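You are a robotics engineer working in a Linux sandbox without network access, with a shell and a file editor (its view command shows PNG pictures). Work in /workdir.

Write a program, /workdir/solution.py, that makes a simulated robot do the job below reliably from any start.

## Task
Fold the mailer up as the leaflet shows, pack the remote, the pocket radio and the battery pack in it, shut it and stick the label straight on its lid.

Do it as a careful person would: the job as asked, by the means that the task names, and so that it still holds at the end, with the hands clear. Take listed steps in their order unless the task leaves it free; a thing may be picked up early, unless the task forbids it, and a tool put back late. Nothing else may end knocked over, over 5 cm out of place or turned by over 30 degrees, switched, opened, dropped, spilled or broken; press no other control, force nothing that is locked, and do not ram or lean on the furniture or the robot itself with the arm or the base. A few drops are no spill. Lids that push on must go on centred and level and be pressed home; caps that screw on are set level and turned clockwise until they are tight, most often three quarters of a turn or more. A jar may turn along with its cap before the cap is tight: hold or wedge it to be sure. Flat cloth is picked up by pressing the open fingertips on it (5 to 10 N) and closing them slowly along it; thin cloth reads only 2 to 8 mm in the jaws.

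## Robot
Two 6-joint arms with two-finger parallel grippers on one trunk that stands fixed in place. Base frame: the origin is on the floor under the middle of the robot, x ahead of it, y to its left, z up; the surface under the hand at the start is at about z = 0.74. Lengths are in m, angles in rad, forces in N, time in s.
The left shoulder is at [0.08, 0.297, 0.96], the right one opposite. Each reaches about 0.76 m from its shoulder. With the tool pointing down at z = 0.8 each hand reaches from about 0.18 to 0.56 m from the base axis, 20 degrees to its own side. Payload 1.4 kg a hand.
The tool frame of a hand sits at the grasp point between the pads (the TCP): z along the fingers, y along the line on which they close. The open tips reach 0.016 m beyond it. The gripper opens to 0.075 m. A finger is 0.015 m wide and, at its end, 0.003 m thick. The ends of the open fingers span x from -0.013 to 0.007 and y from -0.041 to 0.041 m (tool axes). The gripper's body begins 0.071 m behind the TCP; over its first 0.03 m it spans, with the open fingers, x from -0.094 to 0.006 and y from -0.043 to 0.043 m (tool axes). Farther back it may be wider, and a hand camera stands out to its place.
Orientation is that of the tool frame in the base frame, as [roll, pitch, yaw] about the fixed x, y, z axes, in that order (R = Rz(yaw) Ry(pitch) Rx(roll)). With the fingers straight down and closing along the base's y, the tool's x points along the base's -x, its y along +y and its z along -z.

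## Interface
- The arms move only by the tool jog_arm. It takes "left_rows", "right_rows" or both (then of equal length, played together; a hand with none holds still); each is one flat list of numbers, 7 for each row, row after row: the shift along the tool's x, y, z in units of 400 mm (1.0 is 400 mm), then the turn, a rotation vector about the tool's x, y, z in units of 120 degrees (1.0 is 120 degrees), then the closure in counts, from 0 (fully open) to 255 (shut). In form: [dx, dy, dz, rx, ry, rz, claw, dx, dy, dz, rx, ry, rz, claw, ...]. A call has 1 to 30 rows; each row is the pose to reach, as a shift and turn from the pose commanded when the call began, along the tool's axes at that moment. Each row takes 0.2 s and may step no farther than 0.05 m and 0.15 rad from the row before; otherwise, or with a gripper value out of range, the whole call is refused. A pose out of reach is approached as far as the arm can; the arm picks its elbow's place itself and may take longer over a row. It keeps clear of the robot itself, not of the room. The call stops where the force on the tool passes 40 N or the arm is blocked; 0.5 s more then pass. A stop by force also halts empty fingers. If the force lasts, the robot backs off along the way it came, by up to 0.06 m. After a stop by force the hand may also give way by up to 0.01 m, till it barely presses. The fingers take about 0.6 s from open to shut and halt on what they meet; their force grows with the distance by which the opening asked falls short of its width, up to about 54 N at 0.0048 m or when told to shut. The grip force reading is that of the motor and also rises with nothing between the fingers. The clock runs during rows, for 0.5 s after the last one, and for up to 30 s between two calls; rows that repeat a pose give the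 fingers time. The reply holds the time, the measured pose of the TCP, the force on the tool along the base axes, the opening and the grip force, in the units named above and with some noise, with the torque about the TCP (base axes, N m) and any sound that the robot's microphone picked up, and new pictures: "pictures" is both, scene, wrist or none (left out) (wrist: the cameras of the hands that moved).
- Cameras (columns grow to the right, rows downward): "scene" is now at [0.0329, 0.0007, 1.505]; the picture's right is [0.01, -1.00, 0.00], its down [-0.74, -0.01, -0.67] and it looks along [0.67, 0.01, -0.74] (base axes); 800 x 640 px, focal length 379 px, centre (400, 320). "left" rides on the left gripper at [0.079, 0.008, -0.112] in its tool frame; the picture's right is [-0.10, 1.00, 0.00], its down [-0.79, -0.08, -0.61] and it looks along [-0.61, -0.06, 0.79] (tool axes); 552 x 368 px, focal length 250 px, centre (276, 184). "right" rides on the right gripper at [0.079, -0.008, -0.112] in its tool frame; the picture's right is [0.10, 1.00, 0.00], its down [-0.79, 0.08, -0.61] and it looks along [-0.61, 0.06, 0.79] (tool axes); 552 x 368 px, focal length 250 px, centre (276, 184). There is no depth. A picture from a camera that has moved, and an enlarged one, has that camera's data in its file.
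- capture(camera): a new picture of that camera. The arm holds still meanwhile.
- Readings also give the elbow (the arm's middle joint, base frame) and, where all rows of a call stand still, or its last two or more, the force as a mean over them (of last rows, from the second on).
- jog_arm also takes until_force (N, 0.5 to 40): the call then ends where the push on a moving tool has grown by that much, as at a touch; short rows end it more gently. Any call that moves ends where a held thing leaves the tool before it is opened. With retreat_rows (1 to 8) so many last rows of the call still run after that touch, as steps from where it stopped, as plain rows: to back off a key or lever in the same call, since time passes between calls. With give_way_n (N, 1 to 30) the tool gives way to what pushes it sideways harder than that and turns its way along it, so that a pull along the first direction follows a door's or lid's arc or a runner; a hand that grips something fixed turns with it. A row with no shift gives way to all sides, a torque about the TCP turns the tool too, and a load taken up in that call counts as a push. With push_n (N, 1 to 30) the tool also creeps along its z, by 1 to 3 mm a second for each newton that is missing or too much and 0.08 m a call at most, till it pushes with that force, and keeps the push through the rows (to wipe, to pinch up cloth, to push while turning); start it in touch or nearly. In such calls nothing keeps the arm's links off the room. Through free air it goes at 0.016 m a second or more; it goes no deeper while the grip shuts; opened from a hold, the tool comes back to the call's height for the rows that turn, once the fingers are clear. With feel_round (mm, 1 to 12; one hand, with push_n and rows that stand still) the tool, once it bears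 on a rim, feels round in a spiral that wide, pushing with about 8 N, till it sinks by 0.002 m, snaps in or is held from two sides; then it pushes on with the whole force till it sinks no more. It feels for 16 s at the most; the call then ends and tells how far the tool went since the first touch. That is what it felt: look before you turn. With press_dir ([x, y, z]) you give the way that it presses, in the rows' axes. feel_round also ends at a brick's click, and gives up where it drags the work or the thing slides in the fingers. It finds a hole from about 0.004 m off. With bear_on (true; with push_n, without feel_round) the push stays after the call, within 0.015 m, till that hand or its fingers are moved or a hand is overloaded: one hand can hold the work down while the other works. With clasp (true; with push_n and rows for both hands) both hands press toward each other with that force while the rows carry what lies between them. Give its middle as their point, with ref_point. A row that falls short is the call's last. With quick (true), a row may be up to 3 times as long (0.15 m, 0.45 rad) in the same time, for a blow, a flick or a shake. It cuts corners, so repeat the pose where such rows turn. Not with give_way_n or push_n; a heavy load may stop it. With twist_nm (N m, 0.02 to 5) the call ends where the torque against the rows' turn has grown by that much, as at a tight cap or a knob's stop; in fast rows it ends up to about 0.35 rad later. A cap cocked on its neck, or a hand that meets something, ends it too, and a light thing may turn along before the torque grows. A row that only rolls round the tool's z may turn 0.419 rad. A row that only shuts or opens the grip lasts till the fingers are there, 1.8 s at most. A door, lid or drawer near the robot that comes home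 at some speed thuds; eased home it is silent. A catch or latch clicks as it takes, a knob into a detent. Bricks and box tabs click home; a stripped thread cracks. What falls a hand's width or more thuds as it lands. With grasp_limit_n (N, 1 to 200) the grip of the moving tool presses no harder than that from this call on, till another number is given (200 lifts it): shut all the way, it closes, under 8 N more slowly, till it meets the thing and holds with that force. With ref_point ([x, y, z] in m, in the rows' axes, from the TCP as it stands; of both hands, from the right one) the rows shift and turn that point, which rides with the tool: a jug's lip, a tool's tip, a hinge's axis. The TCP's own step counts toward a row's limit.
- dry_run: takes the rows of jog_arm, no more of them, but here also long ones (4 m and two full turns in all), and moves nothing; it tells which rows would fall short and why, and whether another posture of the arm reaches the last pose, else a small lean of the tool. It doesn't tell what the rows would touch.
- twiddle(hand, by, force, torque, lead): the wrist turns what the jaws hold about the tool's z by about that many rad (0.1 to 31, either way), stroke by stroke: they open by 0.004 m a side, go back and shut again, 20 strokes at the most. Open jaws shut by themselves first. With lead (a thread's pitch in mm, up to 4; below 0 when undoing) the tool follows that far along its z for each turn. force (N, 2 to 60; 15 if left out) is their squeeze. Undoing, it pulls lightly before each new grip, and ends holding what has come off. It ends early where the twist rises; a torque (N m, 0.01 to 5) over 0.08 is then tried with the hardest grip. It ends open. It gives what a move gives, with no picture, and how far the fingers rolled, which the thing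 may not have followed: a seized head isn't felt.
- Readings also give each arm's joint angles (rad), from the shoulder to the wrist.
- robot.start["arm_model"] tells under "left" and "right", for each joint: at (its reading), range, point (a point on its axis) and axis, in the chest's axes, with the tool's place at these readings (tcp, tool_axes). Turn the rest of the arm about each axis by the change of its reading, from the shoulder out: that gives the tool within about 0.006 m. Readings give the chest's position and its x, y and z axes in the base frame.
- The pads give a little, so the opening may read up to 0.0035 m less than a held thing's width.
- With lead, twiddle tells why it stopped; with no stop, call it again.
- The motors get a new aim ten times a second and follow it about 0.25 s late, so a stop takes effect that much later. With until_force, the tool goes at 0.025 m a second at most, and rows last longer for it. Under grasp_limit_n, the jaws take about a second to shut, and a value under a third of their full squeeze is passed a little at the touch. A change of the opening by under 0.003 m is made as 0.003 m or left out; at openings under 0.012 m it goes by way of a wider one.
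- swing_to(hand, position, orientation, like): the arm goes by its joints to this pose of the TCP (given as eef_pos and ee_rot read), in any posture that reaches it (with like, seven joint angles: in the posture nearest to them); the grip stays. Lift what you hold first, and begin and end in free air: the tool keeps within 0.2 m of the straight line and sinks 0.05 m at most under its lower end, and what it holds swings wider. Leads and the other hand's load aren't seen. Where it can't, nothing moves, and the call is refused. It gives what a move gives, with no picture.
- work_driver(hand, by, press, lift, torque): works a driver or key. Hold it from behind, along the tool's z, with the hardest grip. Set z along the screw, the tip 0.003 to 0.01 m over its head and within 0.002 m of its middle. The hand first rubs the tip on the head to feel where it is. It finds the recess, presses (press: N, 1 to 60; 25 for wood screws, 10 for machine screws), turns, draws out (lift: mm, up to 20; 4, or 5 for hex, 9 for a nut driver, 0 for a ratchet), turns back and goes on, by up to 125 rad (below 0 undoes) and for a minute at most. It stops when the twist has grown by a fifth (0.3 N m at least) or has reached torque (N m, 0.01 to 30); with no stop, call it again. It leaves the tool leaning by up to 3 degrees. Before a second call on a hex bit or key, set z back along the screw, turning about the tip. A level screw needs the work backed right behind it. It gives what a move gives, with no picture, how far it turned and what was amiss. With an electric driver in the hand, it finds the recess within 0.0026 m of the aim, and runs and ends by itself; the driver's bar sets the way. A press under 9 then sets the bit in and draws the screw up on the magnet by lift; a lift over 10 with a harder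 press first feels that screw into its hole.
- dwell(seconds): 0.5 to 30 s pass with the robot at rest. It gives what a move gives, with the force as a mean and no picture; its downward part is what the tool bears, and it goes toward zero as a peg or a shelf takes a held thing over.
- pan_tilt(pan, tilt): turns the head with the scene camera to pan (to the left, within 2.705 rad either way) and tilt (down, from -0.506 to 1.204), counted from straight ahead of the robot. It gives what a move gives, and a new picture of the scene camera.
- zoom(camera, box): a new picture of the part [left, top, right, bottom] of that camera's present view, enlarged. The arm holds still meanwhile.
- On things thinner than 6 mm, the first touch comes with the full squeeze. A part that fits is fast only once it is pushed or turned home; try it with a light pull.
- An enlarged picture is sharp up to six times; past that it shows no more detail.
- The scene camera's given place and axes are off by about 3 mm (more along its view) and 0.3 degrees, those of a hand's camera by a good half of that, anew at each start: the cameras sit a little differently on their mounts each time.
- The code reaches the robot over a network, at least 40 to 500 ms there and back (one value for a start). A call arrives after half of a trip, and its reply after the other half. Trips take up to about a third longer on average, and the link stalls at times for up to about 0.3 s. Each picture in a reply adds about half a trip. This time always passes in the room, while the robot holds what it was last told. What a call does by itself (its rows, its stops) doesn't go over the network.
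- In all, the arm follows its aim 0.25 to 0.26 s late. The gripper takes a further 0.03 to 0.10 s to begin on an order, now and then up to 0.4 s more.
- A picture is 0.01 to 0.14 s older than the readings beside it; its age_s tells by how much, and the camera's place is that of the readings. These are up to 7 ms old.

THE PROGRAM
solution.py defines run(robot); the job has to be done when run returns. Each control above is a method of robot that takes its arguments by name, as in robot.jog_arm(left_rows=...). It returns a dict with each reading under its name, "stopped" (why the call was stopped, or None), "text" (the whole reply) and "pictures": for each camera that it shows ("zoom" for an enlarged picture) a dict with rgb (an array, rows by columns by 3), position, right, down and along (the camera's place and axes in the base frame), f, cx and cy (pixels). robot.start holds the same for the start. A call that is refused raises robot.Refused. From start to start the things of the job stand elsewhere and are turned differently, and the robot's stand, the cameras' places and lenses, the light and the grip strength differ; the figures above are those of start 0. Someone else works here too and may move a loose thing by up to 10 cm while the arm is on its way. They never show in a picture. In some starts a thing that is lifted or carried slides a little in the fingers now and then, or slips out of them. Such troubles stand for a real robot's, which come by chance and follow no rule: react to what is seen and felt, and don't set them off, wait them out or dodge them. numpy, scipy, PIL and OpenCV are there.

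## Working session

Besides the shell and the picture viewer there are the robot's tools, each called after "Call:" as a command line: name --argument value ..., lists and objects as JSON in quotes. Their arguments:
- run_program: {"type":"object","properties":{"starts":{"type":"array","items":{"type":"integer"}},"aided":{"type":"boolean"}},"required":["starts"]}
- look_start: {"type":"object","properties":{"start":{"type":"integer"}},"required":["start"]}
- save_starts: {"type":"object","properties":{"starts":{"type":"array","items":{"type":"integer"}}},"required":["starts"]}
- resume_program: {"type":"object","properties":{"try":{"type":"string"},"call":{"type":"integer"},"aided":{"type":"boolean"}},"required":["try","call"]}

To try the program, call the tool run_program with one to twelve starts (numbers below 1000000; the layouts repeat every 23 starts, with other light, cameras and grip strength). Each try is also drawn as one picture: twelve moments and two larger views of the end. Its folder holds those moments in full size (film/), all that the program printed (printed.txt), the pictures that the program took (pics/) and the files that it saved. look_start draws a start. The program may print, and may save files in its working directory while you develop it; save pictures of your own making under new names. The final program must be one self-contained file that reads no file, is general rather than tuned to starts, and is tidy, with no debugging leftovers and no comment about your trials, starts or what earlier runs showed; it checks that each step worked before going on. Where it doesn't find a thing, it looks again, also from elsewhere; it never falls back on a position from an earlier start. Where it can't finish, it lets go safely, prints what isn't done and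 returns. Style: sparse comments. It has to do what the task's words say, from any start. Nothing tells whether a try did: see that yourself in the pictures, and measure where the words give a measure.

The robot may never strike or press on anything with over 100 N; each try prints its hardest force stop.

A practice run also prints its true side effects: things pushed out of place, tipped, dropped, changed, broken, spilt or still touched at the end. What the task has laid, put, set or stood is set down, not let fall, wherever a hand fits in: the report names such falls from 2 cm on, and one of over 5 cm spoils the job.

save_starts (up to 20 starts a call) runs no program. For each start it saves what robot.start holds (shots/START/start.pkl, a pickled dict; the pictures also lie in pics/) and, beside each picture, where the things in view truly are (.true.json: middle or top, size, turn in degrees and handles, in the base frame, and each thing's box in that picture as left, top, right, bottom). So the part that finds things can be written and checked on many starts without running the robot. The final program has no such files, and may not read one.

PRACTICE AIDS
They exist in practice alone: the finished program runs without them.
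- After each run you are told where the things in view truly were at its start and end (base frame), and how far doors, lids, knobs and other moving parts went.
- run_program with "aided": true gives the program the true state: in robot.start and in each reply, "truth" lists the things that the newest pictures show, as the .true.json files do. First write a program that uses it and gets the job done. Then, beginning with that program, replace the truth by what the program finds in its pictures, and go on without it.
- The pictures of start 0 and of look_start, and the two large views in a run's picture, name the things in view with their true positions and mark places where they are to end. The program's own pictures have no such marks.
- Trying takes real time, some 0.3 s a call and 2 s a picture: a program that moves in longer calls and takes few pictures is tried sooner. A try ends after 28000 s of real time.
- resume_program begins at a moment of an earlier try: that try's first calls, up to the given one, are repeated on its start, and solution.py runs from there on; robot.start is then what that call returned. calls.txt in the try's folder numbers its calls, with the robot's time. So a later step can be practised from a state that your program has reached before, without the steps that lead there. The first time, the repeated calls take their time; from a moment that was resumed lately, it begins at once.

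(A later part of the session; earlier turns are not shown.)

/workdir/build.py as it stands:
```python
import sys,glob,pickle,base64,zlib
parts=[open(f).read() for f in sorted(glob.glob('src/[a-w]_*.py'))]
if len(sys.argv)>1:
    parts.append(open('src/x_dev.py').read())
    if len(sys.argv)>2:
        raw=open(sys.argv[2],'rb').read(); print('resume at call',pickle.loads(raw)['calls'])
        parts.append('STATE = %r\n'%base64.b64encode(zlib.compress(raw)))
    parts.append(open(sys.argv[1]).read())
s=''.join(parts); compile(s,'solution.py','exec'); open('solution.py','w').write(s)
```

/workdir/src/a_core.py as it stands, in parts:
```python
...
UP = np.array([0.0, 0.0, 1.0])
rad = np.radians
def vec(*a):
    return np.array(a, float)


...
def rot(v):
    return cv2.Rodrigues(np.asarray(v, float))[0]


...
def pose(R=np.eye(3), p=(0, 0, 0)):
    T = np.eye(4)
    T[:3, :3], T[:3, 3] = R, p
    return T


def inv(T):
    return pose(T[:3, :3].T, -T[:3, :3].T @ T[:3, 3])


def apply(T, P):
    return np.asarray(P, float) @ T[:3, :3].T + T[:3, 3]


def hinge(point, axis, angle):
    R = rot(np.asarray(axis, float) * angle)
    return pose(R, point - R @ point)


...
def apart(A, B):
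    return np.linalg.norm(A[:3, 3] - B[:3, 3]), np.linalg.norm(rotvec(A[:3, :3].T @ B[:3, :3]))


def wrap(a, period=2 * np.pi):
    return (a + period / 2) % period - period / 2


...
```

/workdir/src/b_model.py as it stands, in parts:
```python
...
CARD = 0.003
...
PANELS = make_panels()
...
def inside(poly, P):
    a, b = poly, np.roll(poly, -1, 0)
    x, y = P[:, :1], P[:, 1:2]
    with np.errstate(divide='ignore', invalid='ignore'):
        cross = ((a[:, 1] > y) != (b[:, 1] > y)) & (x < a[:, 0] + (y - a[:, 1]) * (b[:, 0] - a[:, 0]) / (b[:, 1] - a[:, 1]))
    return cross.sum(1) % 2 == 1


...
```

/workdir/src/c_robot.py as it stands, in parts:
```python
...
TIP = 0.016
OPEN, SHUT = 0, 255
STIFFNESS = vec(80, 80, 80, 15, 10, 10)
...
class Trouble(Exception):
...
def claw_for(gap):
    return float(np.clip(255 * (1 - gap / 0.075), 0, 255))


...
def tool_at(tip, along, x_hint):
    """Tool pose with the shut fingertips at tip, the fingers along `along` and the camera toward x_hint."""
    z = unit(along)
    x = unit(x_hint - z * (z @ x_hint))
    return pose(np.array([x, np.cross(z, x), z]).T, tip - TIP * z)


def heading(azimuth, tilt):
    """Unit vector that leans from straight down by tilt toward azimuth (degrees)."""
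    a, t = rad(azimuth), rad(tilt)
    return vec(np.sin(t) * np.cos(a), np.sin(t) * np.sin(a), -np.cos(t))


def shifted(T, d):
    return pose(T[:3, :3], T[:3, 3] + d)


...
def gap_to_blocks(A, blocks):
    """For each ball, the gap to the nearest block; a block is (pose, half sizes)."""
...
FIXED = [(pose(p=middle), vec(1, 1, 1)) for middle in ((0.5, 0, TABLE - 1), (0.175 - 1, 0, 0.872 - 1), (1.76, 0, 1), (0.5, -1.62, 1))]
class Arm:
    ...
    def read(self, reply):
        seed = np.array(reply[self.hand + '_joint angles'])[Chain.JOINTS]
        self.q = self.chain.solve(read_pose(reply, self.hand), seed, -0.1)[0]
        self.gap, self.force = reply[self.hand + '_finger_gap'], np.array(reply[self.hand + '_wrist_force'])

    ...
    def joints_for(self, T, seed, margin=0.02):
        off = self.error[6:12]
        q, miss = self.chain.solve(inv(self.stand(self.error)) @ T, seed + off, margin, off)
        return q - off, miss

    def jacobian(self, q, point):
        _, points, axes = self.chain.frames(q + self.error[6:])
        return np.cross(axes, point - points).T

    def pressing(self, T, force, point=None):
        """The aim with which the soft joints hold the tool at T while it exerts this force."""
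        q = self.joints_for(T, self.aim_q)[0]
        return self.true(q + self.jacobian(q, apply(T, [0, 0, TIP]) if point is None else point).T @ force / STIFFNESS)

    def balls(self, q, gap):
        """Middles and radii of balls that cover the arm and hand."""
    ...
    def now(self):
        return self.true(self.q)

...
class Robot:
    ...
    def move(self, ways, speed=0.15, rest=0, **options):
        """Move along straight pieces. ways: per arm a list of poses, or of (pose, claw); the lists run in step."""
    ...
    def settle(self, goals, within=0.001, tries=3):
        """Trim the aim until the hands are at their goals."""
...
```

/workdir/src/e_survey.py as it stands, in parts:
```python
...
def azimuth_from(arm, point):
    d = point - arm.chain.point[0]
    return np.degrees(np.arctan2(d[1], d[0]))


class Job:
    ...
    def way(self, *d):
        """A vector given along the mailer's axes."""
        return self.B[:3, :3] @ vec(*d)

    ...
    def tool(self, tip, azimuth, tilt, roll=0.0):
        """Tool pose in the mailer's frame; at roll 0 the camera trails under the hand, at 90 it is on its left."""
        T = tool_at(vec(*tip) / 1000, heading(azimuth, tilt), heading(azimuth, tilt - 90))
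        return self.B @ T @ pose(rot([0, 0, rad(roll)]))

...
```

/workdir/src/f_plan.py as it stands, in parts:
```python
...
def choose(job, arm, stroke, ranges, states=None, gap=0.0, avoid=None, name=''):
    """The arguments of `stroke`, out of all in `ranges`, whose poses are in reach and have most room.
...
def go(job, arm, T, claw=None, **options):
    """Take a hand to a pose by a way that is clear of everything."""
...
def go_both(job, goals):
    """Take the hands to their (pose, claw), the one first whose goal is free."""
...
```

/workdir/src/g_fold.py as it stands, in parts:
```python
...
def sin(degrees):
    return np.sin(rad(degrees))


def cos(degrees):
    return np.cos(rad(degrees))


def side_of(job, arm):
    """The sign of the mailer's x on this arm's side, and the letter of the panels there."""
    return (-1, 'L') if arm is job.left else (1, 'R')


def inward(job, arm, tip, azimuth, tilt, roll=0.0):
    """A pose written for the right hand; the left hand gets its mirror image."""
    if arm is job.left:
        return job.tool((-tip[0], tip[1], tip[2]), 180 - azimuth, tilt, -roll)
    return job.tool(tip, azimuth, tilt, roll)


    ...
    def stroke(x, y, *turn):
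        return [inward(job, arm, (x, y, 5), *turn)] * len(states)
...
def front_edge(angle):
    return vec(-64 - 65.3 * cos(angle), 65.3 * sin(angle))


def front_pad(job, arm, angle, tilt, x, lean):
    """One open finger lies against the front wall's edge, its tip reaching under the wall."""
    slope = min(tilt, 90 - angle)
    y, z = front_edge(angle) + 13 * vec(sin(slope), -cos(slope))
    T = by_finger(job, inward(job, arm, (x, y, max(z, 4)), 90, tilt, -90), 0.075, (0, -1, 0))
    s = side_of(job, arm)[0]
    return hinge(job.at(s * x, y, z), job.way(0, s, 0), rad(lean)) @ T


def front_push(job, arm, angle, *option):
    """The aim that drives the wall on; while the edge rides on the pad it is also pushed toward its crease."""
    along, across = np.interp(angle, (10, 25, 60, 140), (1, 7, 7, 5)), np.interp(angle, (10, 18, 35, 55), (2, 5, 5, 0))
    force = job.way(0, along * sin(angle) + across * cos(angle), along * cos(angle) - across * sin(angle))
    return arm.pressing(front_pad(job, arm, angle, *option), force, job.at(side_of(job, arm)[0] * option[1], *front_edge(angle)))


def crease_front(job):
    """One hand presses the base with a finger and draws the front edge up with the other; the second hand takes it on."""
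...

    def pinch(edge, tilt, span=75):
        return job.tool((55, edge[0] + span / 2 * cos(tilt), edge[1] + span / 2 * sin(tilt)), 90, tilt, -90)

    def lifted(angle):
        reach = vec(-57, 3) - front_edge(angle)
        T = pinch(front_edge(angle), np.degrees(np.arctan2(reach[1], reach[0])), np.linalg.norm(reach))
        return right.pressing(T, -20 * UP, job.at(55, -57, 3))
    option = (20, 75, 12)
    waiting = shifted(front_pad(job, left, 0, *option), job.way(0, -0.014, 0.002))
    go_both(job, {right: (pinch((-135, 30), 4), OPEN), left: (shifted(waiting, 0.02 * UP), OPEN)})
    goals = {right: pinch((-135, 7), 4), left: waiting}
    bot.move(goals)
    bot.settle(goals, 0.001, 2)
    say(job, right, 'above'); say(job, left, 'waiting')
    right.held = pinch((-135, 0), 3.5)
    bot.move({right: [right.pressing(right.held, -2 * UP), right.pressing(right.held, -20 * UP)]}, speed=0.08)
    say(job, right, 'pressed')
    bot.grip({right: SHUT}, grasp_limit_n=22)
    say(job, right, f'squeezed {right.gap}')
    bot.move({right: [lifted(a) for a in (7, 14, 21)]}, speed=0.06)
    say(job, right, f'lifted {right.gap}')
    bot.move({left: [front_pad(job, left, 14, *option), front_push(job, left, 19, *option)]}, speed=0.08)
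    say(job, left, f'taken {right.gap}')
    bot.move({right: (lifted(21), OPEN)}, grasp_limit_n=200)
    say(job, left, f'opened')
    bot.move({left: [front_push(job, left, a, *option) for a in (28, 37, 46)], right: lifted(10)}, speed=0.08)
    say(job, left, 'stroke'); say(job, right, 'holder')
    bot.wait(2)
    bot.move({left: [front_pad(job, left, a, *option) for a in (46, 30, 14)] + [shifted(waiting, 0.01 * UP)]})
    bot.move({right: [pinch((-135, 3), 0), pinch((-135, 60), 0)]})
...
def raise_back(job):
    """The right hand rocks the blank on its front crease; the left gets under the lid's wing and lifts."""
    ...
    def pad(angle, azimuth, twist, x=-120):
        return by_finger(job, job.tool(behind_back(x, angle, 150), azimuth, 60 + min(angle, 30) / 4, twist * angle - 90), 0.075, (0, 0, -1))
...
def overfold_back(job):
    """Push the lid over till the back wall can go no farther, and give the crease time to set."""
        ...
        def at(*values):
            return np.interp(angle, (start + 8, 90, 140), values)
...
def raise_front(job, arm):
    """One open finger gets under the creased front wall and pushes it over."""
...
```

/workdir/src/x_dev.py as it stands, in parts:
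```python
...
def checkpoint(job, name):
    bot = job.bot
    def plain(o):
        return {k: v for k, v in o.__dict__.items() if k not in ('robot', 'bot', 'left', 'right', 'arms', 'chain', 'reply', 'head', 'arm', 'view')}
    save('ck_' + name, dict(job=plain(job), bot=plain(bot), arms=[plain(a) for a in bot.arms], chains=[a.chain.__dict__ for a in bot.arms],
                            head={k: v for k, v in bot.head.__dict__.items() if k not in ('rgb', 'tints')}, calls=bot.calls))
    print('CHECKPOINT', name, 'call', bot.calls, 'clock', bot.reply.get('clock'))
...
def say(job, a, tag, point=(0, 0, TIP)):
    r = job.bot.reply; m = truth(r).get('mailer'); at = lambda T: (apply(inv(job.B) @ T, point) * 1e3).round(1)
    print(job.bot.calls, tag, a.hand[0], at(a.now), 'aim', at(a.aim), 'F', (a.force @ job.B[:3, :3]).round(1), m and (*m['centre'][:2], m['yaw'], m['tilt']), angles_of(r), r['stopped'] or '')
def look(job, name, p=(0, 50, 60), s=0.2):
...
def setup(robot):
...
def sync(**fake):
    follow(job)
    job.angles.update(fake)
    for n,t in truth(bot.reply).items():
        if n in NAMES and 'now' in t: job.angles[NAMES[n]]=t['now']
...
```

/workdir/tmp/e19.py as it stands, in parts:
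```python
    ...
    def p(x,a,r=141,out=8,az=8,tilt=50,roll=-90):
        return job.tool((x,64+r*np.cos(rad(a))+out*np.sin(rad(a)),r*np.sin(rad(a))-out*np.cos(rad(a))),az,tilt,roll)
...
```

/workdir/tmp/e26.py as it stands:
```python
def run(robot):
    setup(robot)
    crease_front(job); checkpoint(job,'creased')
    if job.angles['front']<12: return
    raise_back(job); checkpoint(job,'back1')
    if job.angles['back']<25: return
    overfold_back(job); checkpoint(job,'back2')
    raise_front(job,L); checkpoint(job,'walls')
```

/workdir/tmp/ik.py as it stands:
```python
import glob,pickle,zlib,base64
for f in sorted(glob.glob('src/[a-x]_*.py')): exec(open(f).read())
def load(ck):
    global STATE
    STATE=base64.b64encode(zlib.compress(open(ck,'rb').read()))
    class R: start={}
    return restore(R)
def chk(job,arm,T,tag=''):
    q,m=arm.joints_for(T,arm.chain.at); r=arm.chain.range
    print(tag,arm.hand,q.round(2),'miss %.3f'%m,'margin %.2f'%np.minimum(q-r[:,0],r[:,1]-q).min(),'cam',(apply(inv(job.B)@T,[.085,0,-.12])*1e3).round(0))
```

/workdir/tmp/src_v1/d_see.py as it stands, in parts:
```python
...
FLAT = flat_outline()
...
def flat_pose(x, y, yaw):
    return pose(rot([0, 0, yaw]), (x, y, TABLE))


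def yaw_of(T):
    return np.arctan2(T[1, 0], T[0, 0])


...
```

```bash
cd /workdir && python3 - <<'EOF'
s=open('src/g_fold.py').read()
s=s.replace('''        return job.tool((55, edge[0] + span / 2 * cos(tilt), edge[1] + span / 2 * sin(tilt)), 90, tilt, -90)
''','''        T = job.tool((35, edge[0] + span / 2 * cos(tilt), edge[1] + span / 2 * sin(tilt)), 90, tilt, -90)
        return hinge(job.at(41, 0, 0), job.way(0, 1, 0), rad(14)) @ T
''').replace("job.at(55, -57, 3))","job.at(41, -57, 3))")
s=s.replace('''    option = (20, 75, 12)
''','''    beside = right.balls(right.joints_for(np.array([pinch((-135, 0), 4), pinch((-125, 23), -17)]), right.chain.at)[0], 0.075)
    option, _ = choose(job, left, lambda *o: [front_pad(job, left, a, *o) for a in (0, 20, 46)], ((20, 15, 10), (85, 92), (30, 36, 42, 48)),
                       [{'front': a} for a in (22, 24, 48)], 0.075, beside, 'the front wall')
''')
open('src/g_fold.py','w').write(s)
EOF
python3 build.py tmp/e26.py runs/006_start5/ck_ready.pkl && time python3 tmp/fake.py -v| cut -c1-200 | head -32
```

```text
resume at call 21
  choose the front wall left [10, 85, 30] room -1 slack 0.61
   call 22 rows 20 zbody L 269 R 56  jmargin L 0.10 R 0.21 clear [417.  22.] 
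   call 23 rows 20 zbody L 43 R 56  jmargin L 0.18 R 0.70 clear [33. -9.] <<<<<<
   call 24 rows 1 zbody L 23 R 34  jmargin L 0.57 R 0.69 clear [28. -9.] <<<<<<
   call 25 rows 1 zbody L 28 R 37  jmargin L 0.59 R 0.71 clear [22. -4.] <<<<<<
   call 26 rows 1 zbody L 24 R 36  jmargin L 0.57 R 0.69 clear [29. -8.] <<<<<<
26 above r [ 38.8 -99.3  10.3] aim [ 37.7 -96.9  11.8] F [0. 0. 0.] None {} 
26 waiting l [ -99.  -105.4    7.9] aim [ -97.4 -103.7    9.6] F [0. 0. 0.] None {} 
   call 27 rows 4 zbody L 24 R 3  jmargin L 0.57 R 0.65 clear [29. -8.] <<<<<<
27 pressed r [  60.4 -142.6  -21.9] aim [  58.7 -138.   -20.1] F [0. 0. 0.] None {} 
   call 28 rows 1 zbody L 24 R 7  jmargin L 0.57 R 0.65 clear [40. -8.] <<<<<<
28 squeezed 0.0 r [  60.4 -142.6  -21.9] aim [  58.7 -138.   -20.1] F [0. 0. 0.] None {} 
   call 29 rows 6 zbody L 24 R 8  jmargin L 0.57 R 0.73 clear [41. -8.] <<<<<<
29 lifted 0.0 r [  49.8 -112.9  -13. ] aim [  49.9 -113.4  -12.2] F [0. 0. 0.] None {} 
   call 30 rows 5 zbody L 25 R 11  jmargin L 0.61 R 0.86 clear [22.  3.] 
30 taken 0.0 l [-74.2 -46.9  38.4] aim [-76.5 -50.5  34.4] F [0. 0. 0.] None {} 
   call 31 rows 1 zbody L 47 R -2  jmargin L 0.68 R 0.86 clear [22. 44.] 
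31 opened l [-74.2 -46.9  38.4] aim [-76.5 -50.5  34.4] F [0. 0. 0.] None {} 
   call 32 rows 4 zbody L 54 R 1  jmargin L 0.69 R 0.84 clear [22. 20.] 
32 stroke l [-74.3 -29.1  67.3] aim [-76.  -31.   63.9] F [0. 0. 0.] None {} 
32 holder r [  54.2 -134.2  -14.5] aim [  54.1 -133.7  -15.2] F [0. 0. 0.] None {} 
   call 34 rows 5 zbody L 23 R 2  jmargin L 0.58 R 0.84 clear [27. -8.] <<<<<<
   call 35 rows 5 zbody L 36 R 13  jmargin L 0.58 R 0.75 clear [30. -8.] <<<<<<
36 LOOK 0 front {}
CHECKPOINT creased call 36 clock 28.100000000000005
  choose the lid left [35, 0.4] room -1 slack 0.54
   call 37 rows 28 zbody L 33 R 90  jmargin L 0.64 R 0.80 clear [37.  3.] 
   call 38 rows 6 zbody L 33 R 85  jmargin L 0.88 R 0.83 clear [179.  33.] 
   call 39 rows 4 zbody L 33 R 26  jmargin L 0.88 R 0.90 clear [162.  24.] 
39 seesaw r [  31.9 -120.6   -5. ] aim [  30.9 -117.4   -2.7] F [0. 0. 0.] None {} 
   call 40 rows 3 zbody L 12 R 26  jmargin L 0.88 R 0.90 clear [133.  24.] 
   call 41 rows 3 zbody L 12 R 38  jmargin L 0.89 R 0.84 clear [135.  31.] 
real	0m7.840s
user	0m7.666s
sys	0m0.340s
```

```bash
cd /workdir && cat > src/f_slide.py <<'EOF'


# ---------------------------------------------------------------- laying the blank straight
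WORK_X, WORK_YAW = 0.39, -np.pi / 2


def outline_gap(B, obstacles, points=FLAT[0][::4]):
    """For points on the blank's outline, the gap to the nearest obstacle."""
    P = apply(B, points) + 0.004 * UP
    return gap_to_blocks(np.c_[P, np.zeros(len(P))], obstacles)


def work_place(job):
    """Where the blank is folded: square before the robot, as far left as the feeder asks."""
    for y in np.arange(0.0, 0.2, 0.01):
        B = flat_pose(WORK_X, y, WORK_YAW)
        if outline_gap(B, [job.things['feeder']]).min() > 0.045:
            break
    return B


def slide_route(job, goal):
    """Poses of the blank from here to the goal that keep clear of what must stay in place."""
    obstacles = FIXED[1:] + [job.things[n] for n in ('feeder', 'leaflet') if n in job.things]
    turn = wrap(yaw_of(goal) - yaw_of(job.B))
    n = int(max(abs(turn) / rad(8), apart(job.B, goal)[0] / 0.03)) + 2
    straight, yaws = np.linspace(job.B[:2, 3], goal[:2, 3], n + 1), yaw_of(job.B) + np.linspace(0, turn, n + 1)

    def poses(x):
        return [flat_pose(*p, yaw) for p, yaw in zip(straight + np.pad(x.reshape(-1, 2), ((1, 1), (0, 0))), yaws)]

    def misfit(x):
        lack = [np.linalg.norm(np.maximum(0.025 - outline_gap(B, obstacles), 0)) for B in poses(x)[1:-1]]
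        return np.r_[lack, 0.5 * np.diff(np.pad(x.reshape(-1, 2), ((1, 1), (0, 0))), axis=0).ravel()]
    return poses(least_squares(misfit, np.zeros(2 * n - 2), max_nfev=15).x)


def pointing(arm, tip):
    """A pose that points down at the tip, leaning as the arm's reach asks."""
    azimuth, reach = azimuth_from(arm, tip), np.linalg.norm((tip - arm.chain.point[0])[:2])
    tilt = max(0.0, 250 * (reach - 0.43))
    return tool_at(tip, heading(azimuth, tilt), heading(azimuth, tilt - 90))


def slide_grips(job, route):
    """Two points of the blank by which the hands can take it farthest along the route, and how far."""
    grid = np.stack(np.meshgrid(np.arange(-0.22, 0.23, 0.02), np.arange(-0.1, 0.3, 0.02)), -1).reshape(-1, 2)
    grid = grid[np.any([inside(p[3], grid) for p in PANELS.values()], 0)]
    grid = np.c_[grid, np.zeros(len(grid))]
    grid = grid[np.linalg.norm(grid[:, None] - FLAT[0], axis=2).min(1) > 0.024]
    P = np.array([apply(B, grid) for B in route])
    free = gap_to_blocks(np.concatenate([P + 0.07 * UP, np.full(P.shape[:2] + (1,), 0.075)], 2), [job.things['feeder']]) > 0
    reach = [np.linalg.norm((P - a.chain.point[0])[..., :2], axis=2) for a in job.bot.arms]
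    good = [free & (r < 0.52) & (P[..., 0] > 0.3) & (a.side * P[..., 1] > -0.06) for a, r in zip(job.bot.arms, reach)]
    steps = np.cumprod(good[0][:, :, None] & good[1][:, None] & (P[:, :, None, 1] - P[:, None, :, 1] > 0.17), 0).sum(0)
    span = np.minimum(np.linalg.norm(grid[:, None] - grid, axis=2), 0.34)
    i, j = np.unravel_index(np.argmax(steps + 10 * span - 10 * (reach[0].max(0)[:, None] + reach[1].max(0)).clip(0.86)), steps.shape)
    if steps[i, j] < 2:
        raise Trouble('the hands cannot slide the mailer')
    return dict(zip(job.bot.arms, grid[[i, j]] + CARD * UP)), route[:steps[i, j]]


def slide_blank(job, goal):
    """Both hands press lightly on the blank and take it to the goal, stroke by stroke."""
    bot = job.bot
    for _ in range(9):
        distance, turn = apart(job.B, goal)
        if distance < 0.01 and turn < rad(3):
            return
        grips, route = slide_grips(job, slide_route(job, goal))
        print('slide', {a.hand: g for a, g in grips.items()}, len(route), route[-1][:2, 3], np.degrees(yaw_of(route[-1])))
        ways = {a: np.array([apply(B, g) for B in route]) for a, g in grips.items()}

        def press(arm, tip, force, along=vec(0, 0, 0)):
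            return arm.pressing(pointing(arm, tip), force * (0.5 * along - UP))
        go_both(job, {a: (pointing(a, P[0] + 0.025 * UP), SHUT) for a, P in ways.items()})
        bot.move({a: [press(a, P[0] + 0.005 * UP, 0), press(a, P[0], 6)] for a, P in ways.items()}, speed=0.08)
        for a in ways: say(job, a, 'down')
        bot.move({a: [press(a, p, 6, d / (np.linalg.norm(d) + 0.001)) for p, d in zip(P, np.diff(P, axis=0, prepend=[2 * P[0] - P[1]]))]
                  for a, P in ways.items()}, speed=0.08)
        for a in ways: say(job, a, 'slid'); print('   lag', (ways[a][-1] - a.tip) * 1e3)
        bot.move({a: [press(a, a.tip, 1), pointing(a, a.tip + 0.03 * UP)] for a in ways})
        job.B = route[-1]
        job.look()
    raise Trouble('the mailer could not be laid straight')
EOF
cat > tmp/e26.py <<'EOF'
def run(robot):
    setup(robot)
    slide_blank(job,flat_pose(WORK_X,-0.04,WORK_YAW)); checkpoint(job,'placed')
    crease_front(job); checkpoint(job,'creased')
    if job.angles['front']<12: return
    raise_back(job); checkpoint(job,'back1')
    if job.angles['back']<25: return
    overfold_back(job); checkpoint(job,'back2')
    raise_front(job,L); checkpoint(job,'walls')
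EOF
python3 build.py tmp/e26.py runs/006_start5/ck_ready.pkl && time python3 tmp/fake.py | cut -c1-200 | head -62
```

```text
resume at call 21
slide {'left': array([-0.16 , -0.04 ,  0.003]), 'right': array([ 0.18 , -0.02 ,  0.003])} 4 [ 0.39 -0.04] -90.0
24 down l [-164.1  -44.8   -8.8] aim [-162.9  -41.9   -6.2] F [0. 0. 0.] None {} 
24 down r [178.3 -28.8  -8.2] aim [179.7 -25.8  -5.7] F [0. 0. 0.] None {} 
25 slid l [-176.4   21.    -6.9] aim [-175.8   20.5   -5.7] F [0. 0. 0.] None {} 
   lag [-13.4298  -6.5223   9.8546]
25 slid r [154.6 -31.4  -6.3] aim [156.  -29.6  -5.5] F [0. 0. 0.] None {} 
   lag [ 10.9952 -11.4693   9.3081]
27 LOOK 0  {}
CHECKPOINT placed call 27 clock 12.000000000000002
  choose the front wall left [20, 92, 36] room 10 slack 0.43
32 above r [ 39.  -99.   10.3] aim [ 37.7 -96.9  11.9] F [0. 0. 0.] None {} 
32 waiting l [-111.7 -106.5   10.1] aim [-110.3 -103.9   12.7] F [0. 0. 0.] None {} 
33 pressed r [  69.1 -140.2  -26.7] aim [  66.7 -135.9  -24.7] F [0. 0. 0.] None {} 
34 squeezed 0.0 r [  69.1 -140.2  -26.7] aim [  66.7 -135.9  -24.7] F [0. 0. 0.] None {} 
35 lifted 0.0 r [  56.6 -113.8  -17.1] aim [  56.7 -114.2  -16.2] F [0. 0. 0.] None {} 
36 taken 0.0 l [-89.4 -41.   53.1] aim [-90.4 -45.   48.9] F [0. 0. 0.] None {} 
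37 opened l [-89.4 -41.   53.1] aim [-90.4 -45.   48.9] F [0. 0. 0.] None {} 
38 stroke l [-89.7 -23.4  82.9] aim [-90.8 -25.7  79.3] F [0. 0. 0.] None {} 
38 holder r [  61.8 -133.3  -18.8] aim [  61.8 -132.9  -19.6] F [0. 0. 0.] None {} 
42 LOOK 1 front {}
CHECKPOINT creased call 42 clock 37.8
  choose the lid left [20, 0.4] room 5 slack 0.48
45 seesaw r [  33.8 -120.    -6.7] aim [  32.4 -117.    -4.1] F [0. 0. 0.] None {} 
47 under l [-101.2  219.    34.6] aim [-102.5  219.7   37.9] F [0. 0. 0.] None {} 
  choose a place to hold the mailer right [0, 25, 140, 45, -60] room 16 slack 0.68
49 hold r [ 58.  -56.4 -70.7] aim [ 55.2 -52.3 -67.7] F [0. 0. 0.] None {} 
50 lifted l [-94.4  15.8 174.5] aim [-94.9  16.7 173.9] F [0. 0. 0.] None {} 
54 LOOK 2 back {}
CHECKPOINT back1 call 54 clock 67.79999999999998
  choose the lid left [8, -20] room -9 slack 0.45
  choose a place to hold the mailer right [205, 10, 180, 35, 0] room 21 slack 0.42
57 hold r [223.8 -28.7 -28.5] aim [222.8 -24.6 -26.1] F [0. 0. 0.] None {} 
58 135 l [-19.3   3.2  65.5] aim [-20.    3.9  64.3] F [0. 0. 0.] None {} 
59 pressed l [-32.9 -36.   23.4] aim [-31.9 -32.9  27.1] F [0. 0. 0.] None {} 
60 held l [-32.9 -36.   23.4] aim [-31.9 -32.9  27.1] F [0. 0. 0.] None {} 
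63 LOOK 3 back {}
CHECKPOINT back2 call 63 clock 95.79999999999998
  choose the front wall left [20, 35, 0] room 11 slack 0.81
  choose a place to hold the mailer right [50, -30, 160, 35, 60] room -4 slack 0.78
67 hold r [ 90.8 -73.9 -39.3] aim [ 89.1 -69.6 -36.6] F [0. 0. 0.] None {} 
69 front 95 l [-35.8   5.3  76.8] aim [-35.4   4.5  78.4] F [0. 0. 0.] None {} 
73 LOOK 4 front {}
  choose the front wall left [20, 35, 0] room 12 slack 0.80
  choose a place to hold the mailer right [70, 20, 160, 45, 0] room -5 slack 0.76
76 hold r [109.7 -43.2 -48. ] aim [107.1 -39.2 -45.3] F [0. 0. 0.] None {} 
78 front 140 l [-38.3  21.9  40.1] aim [-38.   21.   41.8] F [0. 0. 0.] None {} 
82 LOOK 5 front {}
CHECKPOINT walls call 82 clock 144.8
sim time 144.8
real	0m9.239s
user	0m8.837s
sys	0m0.540s
```

Call:
resume_program --try "006_start5" --call 21 --aided true

```text
start 5: the program ran to its end; ended at 112 s after 27 calls; force stops 0; side effects: none; picture: runs/029_start5/film.png
truly, at the start (base frame, m): mailer middle [0.365, -0.052, 0.741], turned -82.0 degrees; remote middle [0.586, 0.256, 0.748], turned 99.0 degrees; mailer inside top [0.369, -0.051, 0.743], turned -82.0 degrees; pocket radio middle [0.322, 0.414, 0.749], turned 83.0 degrees; battery pack middle [0.488, 0.218, 0.748], turned -44.0 degrees; label middle [0.594, -0.294, 0.815], turned -107.0 degrees; mailer front wall middle [0.27, -0.065, 0.741], turned to 0.0 degrees (shut 90.0, open 0.0); mailer right front ear middle [0.289, -0.192, 0.741], turned to -0.0 degrees (shut 90.0, open 0.0); mailer right outer wall middle [0.384, -0.186, 0.741], turned to 0.0 degrees (shut 90.0, open 0.0); mailer back wall middle [0.461, -0.038, 0.741], turned to -0.0 degrees (shut 90.0, open 0.0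); mailer right wall top middle [0.389, -0.222, 0.741], turned to 0.0 degrees (shut 90.0, open 0.0); mailer left front ear middle [0.253, 0.062, 0.741], turned to -0.0 degrees (shut 90.0, open 0.0); mailer left outer wall middle [0.346, 0.083, 0.741], turned to 0.0 degrees (shut 90.0, open 0.0); mailer right back ear middle [0.477, -0.166, 0.741], turned to 0.0 degrees (shut 90.0, open 0.0); mailer right inner wall middle [0.394, -0.257, 0.741], turned to 0.0 degrees (shut 90.0, open 0.0); mailer left wall top middle [0.341, 0.119, 0.741], turned to 0.0 degrees (shut 90.0, open 0.0)
truly, at the end (base frame, m): mailer middle [0.377, -0.043, 0.742], turned -90.0 degrees; remote middle [0.586, 0.256, 0.748], turned 99.0 degrees; mailer inside top [0.381, -0.043, 0.743], turned -90.0 degrees; pocket radio middle [0.322, 0.414, 0.749], turned 83.0 degrees; battery pack middle [0.488, 0.218, 0.748], turned -44.0 degrees; label middle [0.594, -0.294, 0.815], turned -107.0 degrees; mailer left front ear middle [0.283, 0.086, 0.742], turned to 0.8 degrees (shut 90.0, open 0.0); mailer front wall middle [0.281, -0.043, 0.742], turned to 0.0 degrees (shut 90.0, open 0.0); mailer right front ear middle [0.281, -0.171, 0.742], turned to 0.1 degrees (shut 90.0, open 0.0); mailer left outer wall middle [0.378, 0.093, 0.742], turned to 0.0 degrees (shut 90.0, open 0.0); mailer left wall top middle [0.378, 0.129, 0.742], turned to 0.6 degrees (shut 90.0, open 0.0); mailer left inner wall middle [0.379, 0.164, 0.742], turned to -0.0 degrees (shut 90.0, open 0.0); mailer right outer wall middle [0.377, -0.179, 0.742], turned to 0.0 degrees (shut 90.0, open 0.0); mailer right wall top middle [0.376, -0.215, 0.742], turned to -0.1 degrees (shut 90.0, open 0.0); mailer right inner wall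 middle [0.376, -0.25, 0.742], turned to 0.1 degrees (shut 90.0, open 0.0); mailer left back ear middle [0.473, 0.085, 0.742], turned to 0.0 degrees (shut 90.0, open 0.0)
truly, parts that move: mailer front wall turns from 90 (shut) to 0 (open) degrees: 0 at the start, 0 to 0.2 on the way, 0 at the end; mailer right front ear turns from 90 (shut) to 0 (open) degrees: -0 at the start, -0 to 0.1 on the way, 0.1 at the end; mailer right outer wall turns from 90 (shut) to 0 (open) degrees: 0 at the start, 0 to 0.1 on the way, 0 at the end; mailer back wall turns from 90 (shut) to 0 (open) degrees: -0 at the start, -0.1 to -0 on the way, -0.1 at the end; mailer right wall top turns from 90 (shut) to 0 (open) degrees: 0 at the start, -0.5 to 0 on the way, -0.1 at the end; mailer left front ear turns from 90 (shut) to 0 (open) degrees: -0 at the start, -0 to 0.8 on the way, 0.8 at the end; mailer left outer wall turns from 90 (shut) to 0 (open) degrees: 0 at the start, -0.1 to 0 on the way, 0 at the end; mailer right back ear turns from 90 (shut) to 0 (open) degrees: 0 at the start, 0 to 0 on the way, 0 at the end
slide {'left': array([-0.16 , -0.04 ,  0.003]), 'right': array([ 0.18 , -0.02 ,  0.003])} 4 [ 0.39 -0.04] -90.0
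24 down l [-159.7  -43.7    1.8] aim [-162.9  -41.9   -6.2] F [ 1.1 -0.4  8.7] (0.365, -0.052, -82.0, 0) {} 
24 down r [178.3 -23.6   2.6] aim [179.7 -25.8  -5.7] F [-0.1 -2.   7.4] (0.365, -0.052, -82.0, 0) {} 
25 slid l [-173.8    6.8    2.4] aim [-175.8   20.5   -5.7] F [-0.2 -3.2  3.8] (0.379, -0.042, -87.0, 0) {} 
   lag [ 0.2949 -1.8914  0.5586]
25 slid r [166.  -24.5   2.6] aim [156.  -29.6  -5.5] F [ 2.1 -0.8  4.5] (0.379, -0.042, -87.0, 0) {} 
   lag [ 2.5194 -1.1453  0.3954]
27 LOOK 0  {}
slide {'left': array([-0.14 , -0.06 ,  0.003]), 'right': array([ 0.2  , -0.02 ,  0.003])} 3 [ 0.39 -0.04] -90.0
30 down l [-140.5  -62.2    2.1] aim [-142.9  -62.4   -6.7] F [-1.5 -2.4  7. ] (0.379, -0.042, -87.0, 0) {} 
30 down r [201.4 -23.6   2.7] aim [200.  -25.8  -5.6] F [ 0.2 -5.2  8.4] (0.379, -0.042, -87.0, 0) {} 
31 slid l [-145.6  -44.7    2.4] aim [-147.4  -30.8   -5.5] F [-1.3 -4.5  3.2] (0.384, -0.041, -89.0, 0) {} 
   lag [ 1.0101 -1.8741  0.6137]
31 slid r [197.2 -25.1   2.7] aim [193.5 -40.   -6.1] F [0.9 2.8 6.4] (0.384, -0.041, -89.0, 0) {} 
   lag [ 1.9972 -0.7246  0.3063]
33 LOOK 1  {}
CHECKPOINT placed call 33 clock None
  choose the front wall left [20, 92, 36] room 10 slack 0.41
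38 above r [ 37.4 -97.   10.3] aim [ 36.7 -96.5  11.5] F [-1.3  1.4  0.7] (0.384, -0.041, -89.0, 0) {} 
38 waiting l [-110.9 -105.9   13.8] aim [-106.7  -99.8   12.1] F [-8.8 -6.7 15.8] (0.384, -0.041, -89.0, 0) {} 
39 pressed r [  38.  -104.2    1.2] aim [  65.7 -136.3  -24.2] F [ 1.6  2.9 21.1] (0.384, -0.041, -89.0, 0) {} 
40 squeezed 0.0556 r [  39.1 -108.3    0.6] aim [  65.7 -136.3  -24.2] F [ 1.1 -3.4 22.2] (0.38, -0.041, -89.0, 0) {} 
41 lifted 0.0351 r [  40.3 -100.2    8.9] aim [  55.8 -114.2  -15.8] F [-0.3  1.5 15.8] (0.377, -0.041, -89.0, 0) {} 
42 taken 0.0027 l [-89.6 -45.   48.7] aim [-90.  -46.   48.1] F [-0.8 -0.5 -0.4] (0.374, -0.043, -90.0, 0) {} 
43 opened l [-89.6 -45.   48.7] aim [-90.  -46.   48.1] F [ 0.   0.2 -0.3] (0.373, -0.043, -91.0, 0) {} 
44 stroke l [-89.5 -26.1  79.5] aim [-90.3 -26.5  78.6] F [-0.  -1.6 -1.5] (0.373, -0.043, -91.0, 0) {} 
44 holder r [  41.1 -125.    11.8] aim [  60.8 -133.1  -19.1] F [ 1.4 -3.6 21.6] (0.373, -0.043, -91.0, 0) {} 
48 LOOK 2 front {}
CHECKPOINT creased call 48 clock None
```

```bash
cd /workdir && cat runs/029_start5/printed.txt | cut -c1-230
```

```text
slide {'left': array([-0.16 , -0.04 ,  0.003]), 'right': array([ 0.18 , -0.02 ,  0.003])} 4 [ 0.39 -0.04] -90.0
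24 down l [-159.7  -43.7    1.8] aim [-162.9  -41.9   -6.2] F [ 1.1 -0.4  8.7] (0.365, -0.052, -82.0, 0) {} 
24 down r [178.3 -23.6   2.6] aim [179.7 -25.8  -5.7] F [-0.1 -2.   7.4] (0.365, -0.052, -82.0, 0) {} 
25 slid l [-173.8    6.8    2.4] aim [-175.8   20.5   -5.7] F [-0.2 -3.2  3.8] (0.379, -0.042, -87.0, 0) {} 
   lag [ 0.2949 -1.8914  0.5586]
25 slid r [166.  -24.5   2.6] aim [156.  -29.6  -5.5] F [ 2.1 -0.8  4.5] (0.379, -0.042, -87.0, 0) {} 
   lag [ 2.5194 -1.1453  0.3954]
27 LOOK 0  {}
slide {'left': array([-0.14 , -0.06 ,  0.003]), 'right': array([ 0.2  , -0.02 ,  0.003])} 3 [ 0.39 -0.04] -90.0
30 down l [-140.5  -62.2    2.1] aim [-142.9  -62.4   -6.7] F [-1.5 -2.4  7. ] (0.379, -0.042, -87.0, 0) {} 
30 down r [201.4 -23.6   2.7] aim [200.  -25.8  -5.6] F [ 0.2 -5.2  8.4] (0.379, -0.042, -87.0, 0) {} 
31 slid l [-145.6  -44.7    2.4] aim [-147.4  -30.8   -5.5] F [-1.3 -4.5  3.2] (0.384, -0.041, -89.0, 0) {} 
   lag [ 1.0101 -1.8741  0.6137]
31 slid r [197.2 -25.1   2.7] aim [193.5 -40.   -6.1] F [0.9 2.8 6.4] (0.384, -0.041, -89.0, 0) {} 
   lag [ 1.9972 -0.7246  0.3063]
33 LOOK 1  {}
CHECKPOINT placed call 33 clock None
  choose the front wall left [20, 92, 36] room 10 slack 0.41
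38 above r [ 37.4 -97.   10.3] aim [ 36.7 -96.5  11.5] F [-1.3  1.4  0.7] (0.384, -0.041, -89.0, 0) {} 
38 waiting l [-110.9 -105.9   13.8] aim [-106.7  -99.8   12.1] F [-8.8 -6.7 15.8] (0.384, -0.041, -89.0, 0) {} 
39 pressed r [  38.  -104.2    1.2] aim [  65.7 -136.3  -24.2] F [ 1.6  2.9 21.1] (0.384, -0.041, -89.0, 0) {} 
40 squeezed 0.0556 r [  39.1 -108.3    0.6] aim [  65.7 -136.3  -24.2] F [ 1.1 -3.4 22.2] (0.38, -0.041, -89.0, 0) {} 
41 lifted 0.0351 r [  40.3 -100.2    8.9] aim [  55.8 -114.2  -15.8] F [-0.3  1.5 15.8] (0.377, -0.041, -89.0, 0) {} 
42 taken 0.0027 l [-89.6 -45.   48.7] aim [-90.  -46.   48.1] F [-0.8 -0.5 -0.4] (0.374, -0.043, -90.0, 0) {} 
43 opened l [-89.6 -45.   48.7] aim [-90.  -46.   48.1] F [ 0.   0.2 -0.3] (0.373, -0.043, -91.0, 0) {} 
44 stroke l [-89.5 -26.1  79.5] aim [-90.3 -26.5  78.6] F [-0.  -1.6 -1.5] (0.373, -0.043, -91.0, 0) {} 
44 holder r [  41.1 -125.    11.8] aim [  60.8 -133.1  -19.1] F [ 1.4 -3.6 21.6] (0.373, -0.043, -91.0, 0) {} 
48 LOOK 2 front {}
CHECKPOINT creased call 48 clock None
```

```bash
cd /workdir && cat > tmp/t14.py <<'EOF'
exec(open('tmp/ik.py').read())
job=load('runs/029_start5/ck_placed.pkl'); R=job.right; L=job.left
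for cy in (-0.04,0.0,0.12):
  job.B=flat_pose(.39,cy,-np.pi/2)
  for lean in (0,14):
    T=hinge(job.at(41,0,0),job.way(0,1,0),rad(lean))@job.tool((35,-97,5),90,8,-90)
    q=R.joints_for(T,R.chain.at)[0]; J=job.B[:3,:3].T@R.jacobian(q,job.at(41,-135,0)); C=J@np.diag(1/STIFFNESS)@J.T*1e3
    print(cy,lean,q.round(2)); print(C.round(2))
EOF
python3 tmp/t14.py; grep -l -i "drag" tmp/e*.py; grep -n -i -B1 -A12 "drag" tmp/e17.py tmp/e16.py | head -60
```

```text
-0.04 0 [ 0.95  0.55  2.06  0.42  1.72 -0.67]
[[ 6.75 -1.33 -0.27]
 [-1.33  5.67  0.95]
 [-0.27  0.95  1.35]]
-0.04 14 [ 0.86  0.41  2.29  0.14  1.55 -0.72]
[[ 6.55 -1.57 -1.39]
 [-1.57  6.23  1.31]
 [-1.39  1.31  1.29]]
0.0 0 [ 1.02  0.64  1.89  0.5   1.72 -0.6 ]
[[ 6.9  -1.05 -0.43]
 [-1.05  5.65  0.93]
 [-0.43  0.93  1.62]]
0.0 14 [ 0.94  0.49  2.15  0.19  1.57 -0.65]
[[ 6.84 -1.34 -1.6 ]
 [-1.34  6.09  1.27]
 [-1.6   1.27  1.57]]
0.12 0 [ 1.15  0.99  1.22  0.84  1.73 -0.47]
[[ 6.84 -0.2  -0.83]
 [-0.2   6.13  0.88]
 [-0.83  0.88  2.68]]
0.12 14 [ 1.11  0.78  1.61  0.44  1.62 -0.49]
[[ 7.14 -0.52 -2.14]
 [-0.52  6.34  1.16]
 [-2.14  1.16  2.68]]
```

```bash
cd /workdir && python3 - <<'EOF'
s=open('src/g_fold.py').read()
a=s.index('def front_pad'); b=s.index('def front_push')
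s=s[:a]+'''def by_corner(job, T, gap, corner, lean):
    """Lean a pose sideways, and shift it so that the corner of its nearer finger is at the given place."""
    R = rot(job.way(0, rad(lean), 0)) @ T[:3, :3]
    return pose(R, job.at(*corner) - R @ vec(0.0065, -np.sign(R[:, 1] @ job.way(0, 1, 0)) * gap / 2, TIP))


def front_pad(job, arm, angle, tilt, x, lean):
    """One open finger lies against the front wall's edge, its tip reaching under the wall."""
    s, slope = side_of(job, arm)[0], min(tilt, 90 - angle)
    y, z = front_edge(angle) + 14 * vec(sin(slope), -cos(slope))
    return by_corner(job, inward(job, arm, (0, 0, 0), 90, tilt, -90), 0.075, (s * x, y, max(z, 5)), s * lean)


'''+s[b:]
a=s.index('    def pinch(edge'); b=s.index('    bot.move({left: [front_pad(job, left, 14')
s=s[:a]+'''    def pinch(edge, tilt, x=41):
        return by_corner(job, job.tool((0, 0, 0), 90, tilt, -90), right.gap, (x, *edge), 12)

    def lifted(angle):
        reach = vec(-58, 3) - front_edge(angle)
        T = pinch(front_edge(angle), np.degrees(np.arctan2(reach[1], reach[0])))
        return right.pressing(T, job.way(0, 3, -20), job.at(41, -58, 3))

    def near_pad():
        return apply(inv(job.B) @ right.now, [0.0065, -np.sign(right.now[:3, 1] @ job.way(0, 1, 0)) * right.gap / 2, TIP]) * 1000
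    go(job, right, pinch((-137, 30), 8, 30), OPEN)
    beside = right.balls(right.joints_for(np.array([pinch((-137, 0), 8, 30), pinch((-125, 23), -17)]), right.chain.at)[0], 0.075)
    option, _ = choose(job, left, lambda *o: [front_pad(job, left, a, *o) for a in (0, 20, 46)], ((20, 15, 10), (90, 97), (30, 36, 42, 48)),
                       [{'front': a} for a in (22, 24, 48)], 0.075, beside, 'the front wall')
    waiting = shifted(front_pad(job, left, 0, *option), job.way(0, -0.018, 0.004))
    go(job, left, shifted(waiting, 0.02 * UP), OPEN)
    bot.move({right: pinch((-137, 6), 8, 30), left: waiting})
    bot.settle({right: pinch((-137, 6), 8, 30)}, 0.002, 1)
    bot.move({right: right.pressing(pinch((-137, 0), 8, 30), -2.5 * UP, job.at(30, -137, 0))}, speed=0.04, rest=1)
    say(job, right, f'down {near_pad()}')
    for ahead in (0, 4, 8):
        bot.move({right: right.pressing(pinch((ahead - 126, 0), 8, 41 + ahead), job.way(1.5, 1.5, -2.5), job.at(41, -129, 0))}, speed=0.04)
        say(job, right, f'touch {near_pad()}')
        if near_pad()[1] > -127.5:
            break
    job.B = shifted(job.B, job.way(0, near_pad()[1] + 129.3, 0) / 1000)
    right.held = pinch((-129.3, 0), 3)
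    bot.move({right: [right.pressing(right.held, job.way(0, 1, -4)), right.pressing(right.held, job.way(0, 2, -20))]}, speed=0.08)
    say(job, right, f'pressed {near_pad()}')
    bot.move({right: (lifted(0), claw_for(0.066))}, grasp_limit_n=22, rest=2)
    say(job, right, f'squeezed {right.gap} {near_pad()}')
    bot.move({right: [(lifted(a), claw_for(g)) for a, g in ((7, 0.064), (14, 0.061), (21, 0.058))]}, speed=0.06)
    say(job, right, f'lifted {right.gap} {near_pad()}')
'''+s[b:]
open('src/g_fold.py','w').write(s)
EOF
cat > tmp/e27.py <<'EOF'
def run(robot):
    setup(robot)
    sgn=1
    for name,claw,tilt,roll,N in (('shut',SHUT,0,0,12),('open',OPEN,0,0,6),('inplane',SHUT,25,0,6),('side',SHUT,25,90,6),('half',claw_for(0.02),0,0,4),('shut',SHUT,0,0,3)):
        T=lambda a,d,z: inward(job,a,(150+d*a.side*-1,0,z),180,tilt,roll)
        P=lambda a,d,n,f=0: a.pressing(T(a,d,3),W(f*n*0.5,0,-n))
        go_both(job,{a:(T(a,0,25),claw) for a in (L,R)})
        bot.move({a:[T(a,0,8),P(a,0,2),P(a,0,2),P(a,0,N)] for a in (L,R)},speed=0.08); say(job,L,name); say(job,R,name)
        bot.move({a:[P(a,0,N,sgn),P(a,40*sgn,N,sgn)] for a in (L,R)},speed=0.08); say(job,L,'slid'); say(job,R,'slid')
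        bot.move({a:[P(a,40*sgn,1),T(a,40*sgn,25)] for a in (L,R)}); sync(); sgn=-sgn
    slide_blank(job,flat_pose(WORK_X,-0.04,WORK_YAW)); checkpoint(job,'placed')
    crease_front(job); checkpoint(job,'creased')
    if job.angles['front']<12: return
    raise_back(job); checkpoint(job,'back1')
    if job.angles['back']<25: return
    overfold_back(job); checkpoint(job,'back2')
    raise_front(job,L); checkpoint(job,'walls')
EOF
python3 build.py tmp/e27.py runs/029_start5/ck_placed.pkl && time python3 tmp/fake.py | cut -c1-200 | head -62
```

```text
resume at call 33
36 shut l [-155.4  -17.8  -25.5] aim [-153.4  -15.7  -22.4] F [0. 0. 0.] None {} 
36 shut r [148.1 -25.1 -20.9] aim [148.3 -22.  -18.3] F [0. 0. 0.] None {} 
37 slid l [-78.3 -11.8 -22.8] aim [-78.6 -11.2 -21.5] F [0. 0. 0.] None {} 
37 slid r [217.1 -28.8 -13.6] aim [215.6 -29.2 -14.7] F [0. 0. 0.] None {} 
41 open l [-153.5   -9.7  -13. ] aim [-151.6   -7.7   -9.9] F [0. 0. 0.] None {} 
41 open r [148.9 -14.2 -10.7] aim [149.1 -10.8  -7.9] F [0. 0. 0.] None {} 
42 slid l [-208.7  -10.3   -7.4] aim [-207.2  -11.1   -8.7] F [0. 0. 0.] None {} 
42 slid r [92.  -7.8 -9.2] aim [93.1 -7.2 -8. ] F [0. 0. 0.] None {} 
46 inplane l [-162.7  -13.4  -13.5] aim [-159.8  -10.9  -10.4] F [0. 0. 0.] None {} 
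46 inplane r [157.9 -16.7 -10.6] aim [156.  -13.1  -7.8] F [0. 0. 0.] None {} 
47 slid l [-104.    -8.5   -8. ] aim [-104.9   -8.9   -6.6] F [0. 0. 0.] None {} 
47 slid r [209.3 -15.1  -8.8] aim [208.5 -13.3  -9.1] F [0. 0. 0.] None {} 
51 side l [-163.6   -7.4  -16.1] aim [-161.3   -5.3  -12.8] F [0. 0. 0.] None {} 
51 side r [159.7  -9.4 -12.7] aim [158.2  -6.8  -9.8] F [0. 0. 0.] None {} 
52 slid l [-213.6   -6.5  -14.2] aim [-212.9   -5.4  -15.7] F [0. 0. 0.] None {} 
52 slid r [106.1  -6.1  -7.7] aim [106.8  -7.2  -6.2] F [0. 0. 0.] None {} 
56 half l [-151.2   -8.1   -8.8] aim [-151.    -5.1   -5.6] F [0. 0. 0.] None {} 
56 half r [149.2 -10.3  -7.2] aim [149.4  -7.2  -4.3] F [0. 0. 0.] None {} 
57 slid l [-98.4  -4.6  -6.9] aim [-99.5  -3.5  -5.5] F [0. 0. 0.] None {} 
57 slid r [200.2  -9.1  -2.2] aim [198.7  -9.5  -3.4] F [0. 0. 0.] None {} 
61 shut l [-152.7   -5.7   -6.7] aim [-150.8   -3.8   -3.5] F [0. 0. 0.] None {} 
61 shut r [149.3  -8.7  -5.4] aim [149.5  -5.4  -2.5] F [0. 0. 0.] None {} 
62 slid l [-200.2   -4.6   -1.7] aim [-198.6   -5.5   -3. ] F [0. 0. 0.] None {} 
62 slid r [100.2  -4.3  -3.9] aim [101.5  -3.5  -2.7] F [0. 0. 0.] None {} 
CHECKPOINT placed call 63 clock 62.90000000000001
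   call 64 rows 7 zbody L 59 R 54  jmargin L 0.75 R 0.73 clear [43. -3.] <<<<<<
  choose the front wall left [20, 97, 42] room 10 slack 0.37
   call 65 rows 13 zbody L 46 R 54  jmargin L 0.32 R 0.73 clear [22. -3.] <<<<<<
67 down [  35.6109 -141.8063   -5.5472] r [  30.2 -104.6    0.1] aim [  27.8 -103.     2.8] F [0. 0. 0.] None {} 
68 touch [  54.5763 -122.837    -4.9724] r [ 49.2 -85.8   1.8] aim [ 46.  -85.2   3.7] F [0. 0. 0.] None {} 
69 pressed [  67.642  -157.9697  -25.3138] r [  61.8 -120.4  -26.4] aim [  58.5 -117.4  -24.2] F [0. 0. 0.] None {} 
70 squeezed 0.066 [  61.9301 -158.1501  -23.9804] r [  56.3 -125.1  -26.1] aim [  56.3 -125.3  -25.2] F [0. 0. 0.] None {} 
71 lifted 0.058 [  51.0465 -122.7638  -10.5526] r [ 42.3 -95.3 -17.9] aim [ 42.2 -95.8 -16.9] F [0. 0. 0.] None {} 
72 taken 0.058 l [-91.7 -40.4  56.3] aim [-92.6 -44.4  52.1] F [0. 0. 0.] None {} 
73 opened l [-91.7 -40.4  56.3] aim [-92.6 -44.4  52.1] F [0. 0. 0.] None {} 
74 stroke l [-92.  -22.8  86.3] aim [-93.  -25.   82.8] F [0. 0. 0.] None {} 
74 holder r [  49.2 -109.9  -19.1] aim [  49.2 -109.5  -20.1] F [0. 0. 0.] None {} 
78 LOOK 0 front {}
CHECKPOINT creased call 78 clock 88.5
  choose the lid left [25, 0.4] room 3 slack 0.66
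81 seesaw r [  33.5 -120.4   -6.8] aim [  32.2 -117.3   -4.2] F [0. 0. 0.] None {} 
83 under l [-101.6  221.6   36.1] aim [-103.   221.2   37.9] F [0. 0. 0.] None {} 
  choose a place to hold the mailer right [0, 25, 140, 45, -60] room 16 slack 0.69
85 hold r [ 56.4 -58.3 -71.4] aim [ 53.7 -54.1 -68.4] F [0. 0. 0.] None {} 
86 lifted l [-92.7  16.9 173.6] aim [-93.1  17.8 172.9] F [0. 0. 0.] None {} 
90 LOOK 1 back {}
CHECKPOINT back1 call 90 clock 118.7
  choose the lid left [8, -20] room -9 slack 0.48
  choose a place to hold the mailer right [205, 10, 180, 35, 0] room 21 slack 0.40
93 hold r [223.  -28.5 -29.8] aim [222.1 -24.8 -27.3] F [0. 0. 0.] None {} 
94 135 l [-19.3   3.2  65.5] aim [-20.    3.9  64.3] F [0. 0. 0.] None {} 
95 pressed l [-33.3 -36.3  23.2] aim [-32.1 -33.   26.9] F [0. 0. 0.] None {} 
96 held l [-33.3 -36.3  23.2] aim [-32.1 -33.   26.9] F [0. 0. 0.] None {} 
99 LOOK 2 back {}
CHECKPOINT back2 call 99 clock 146.70000000000005
  choose the front wall left [20, 35, 0] room 10 slack 0.78
  choose a place to hold the mailer right [70, -30, 160, 35, 60] room -4 slack 0.79
103 hold r [106.4 -73.2 -37.4] aim [105.1 -68.7 -34.8] F [0. 0. 0.] None {} 
105 front 95 l [-29.6   5.2  75.3] aim [-29.2   4.5  77. ] F [0. 0. 0.] None {} 
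109 LOOK 3 front {}
  choose the front wall left [20, 35, 0] room 11 slack 0.77
  choose a place to hold the mailer right [70, 10, 160, 45, 0] room -9 slack 0.75
real	0m11.278s
user	0m10.927s
sys	0m0.528s
```

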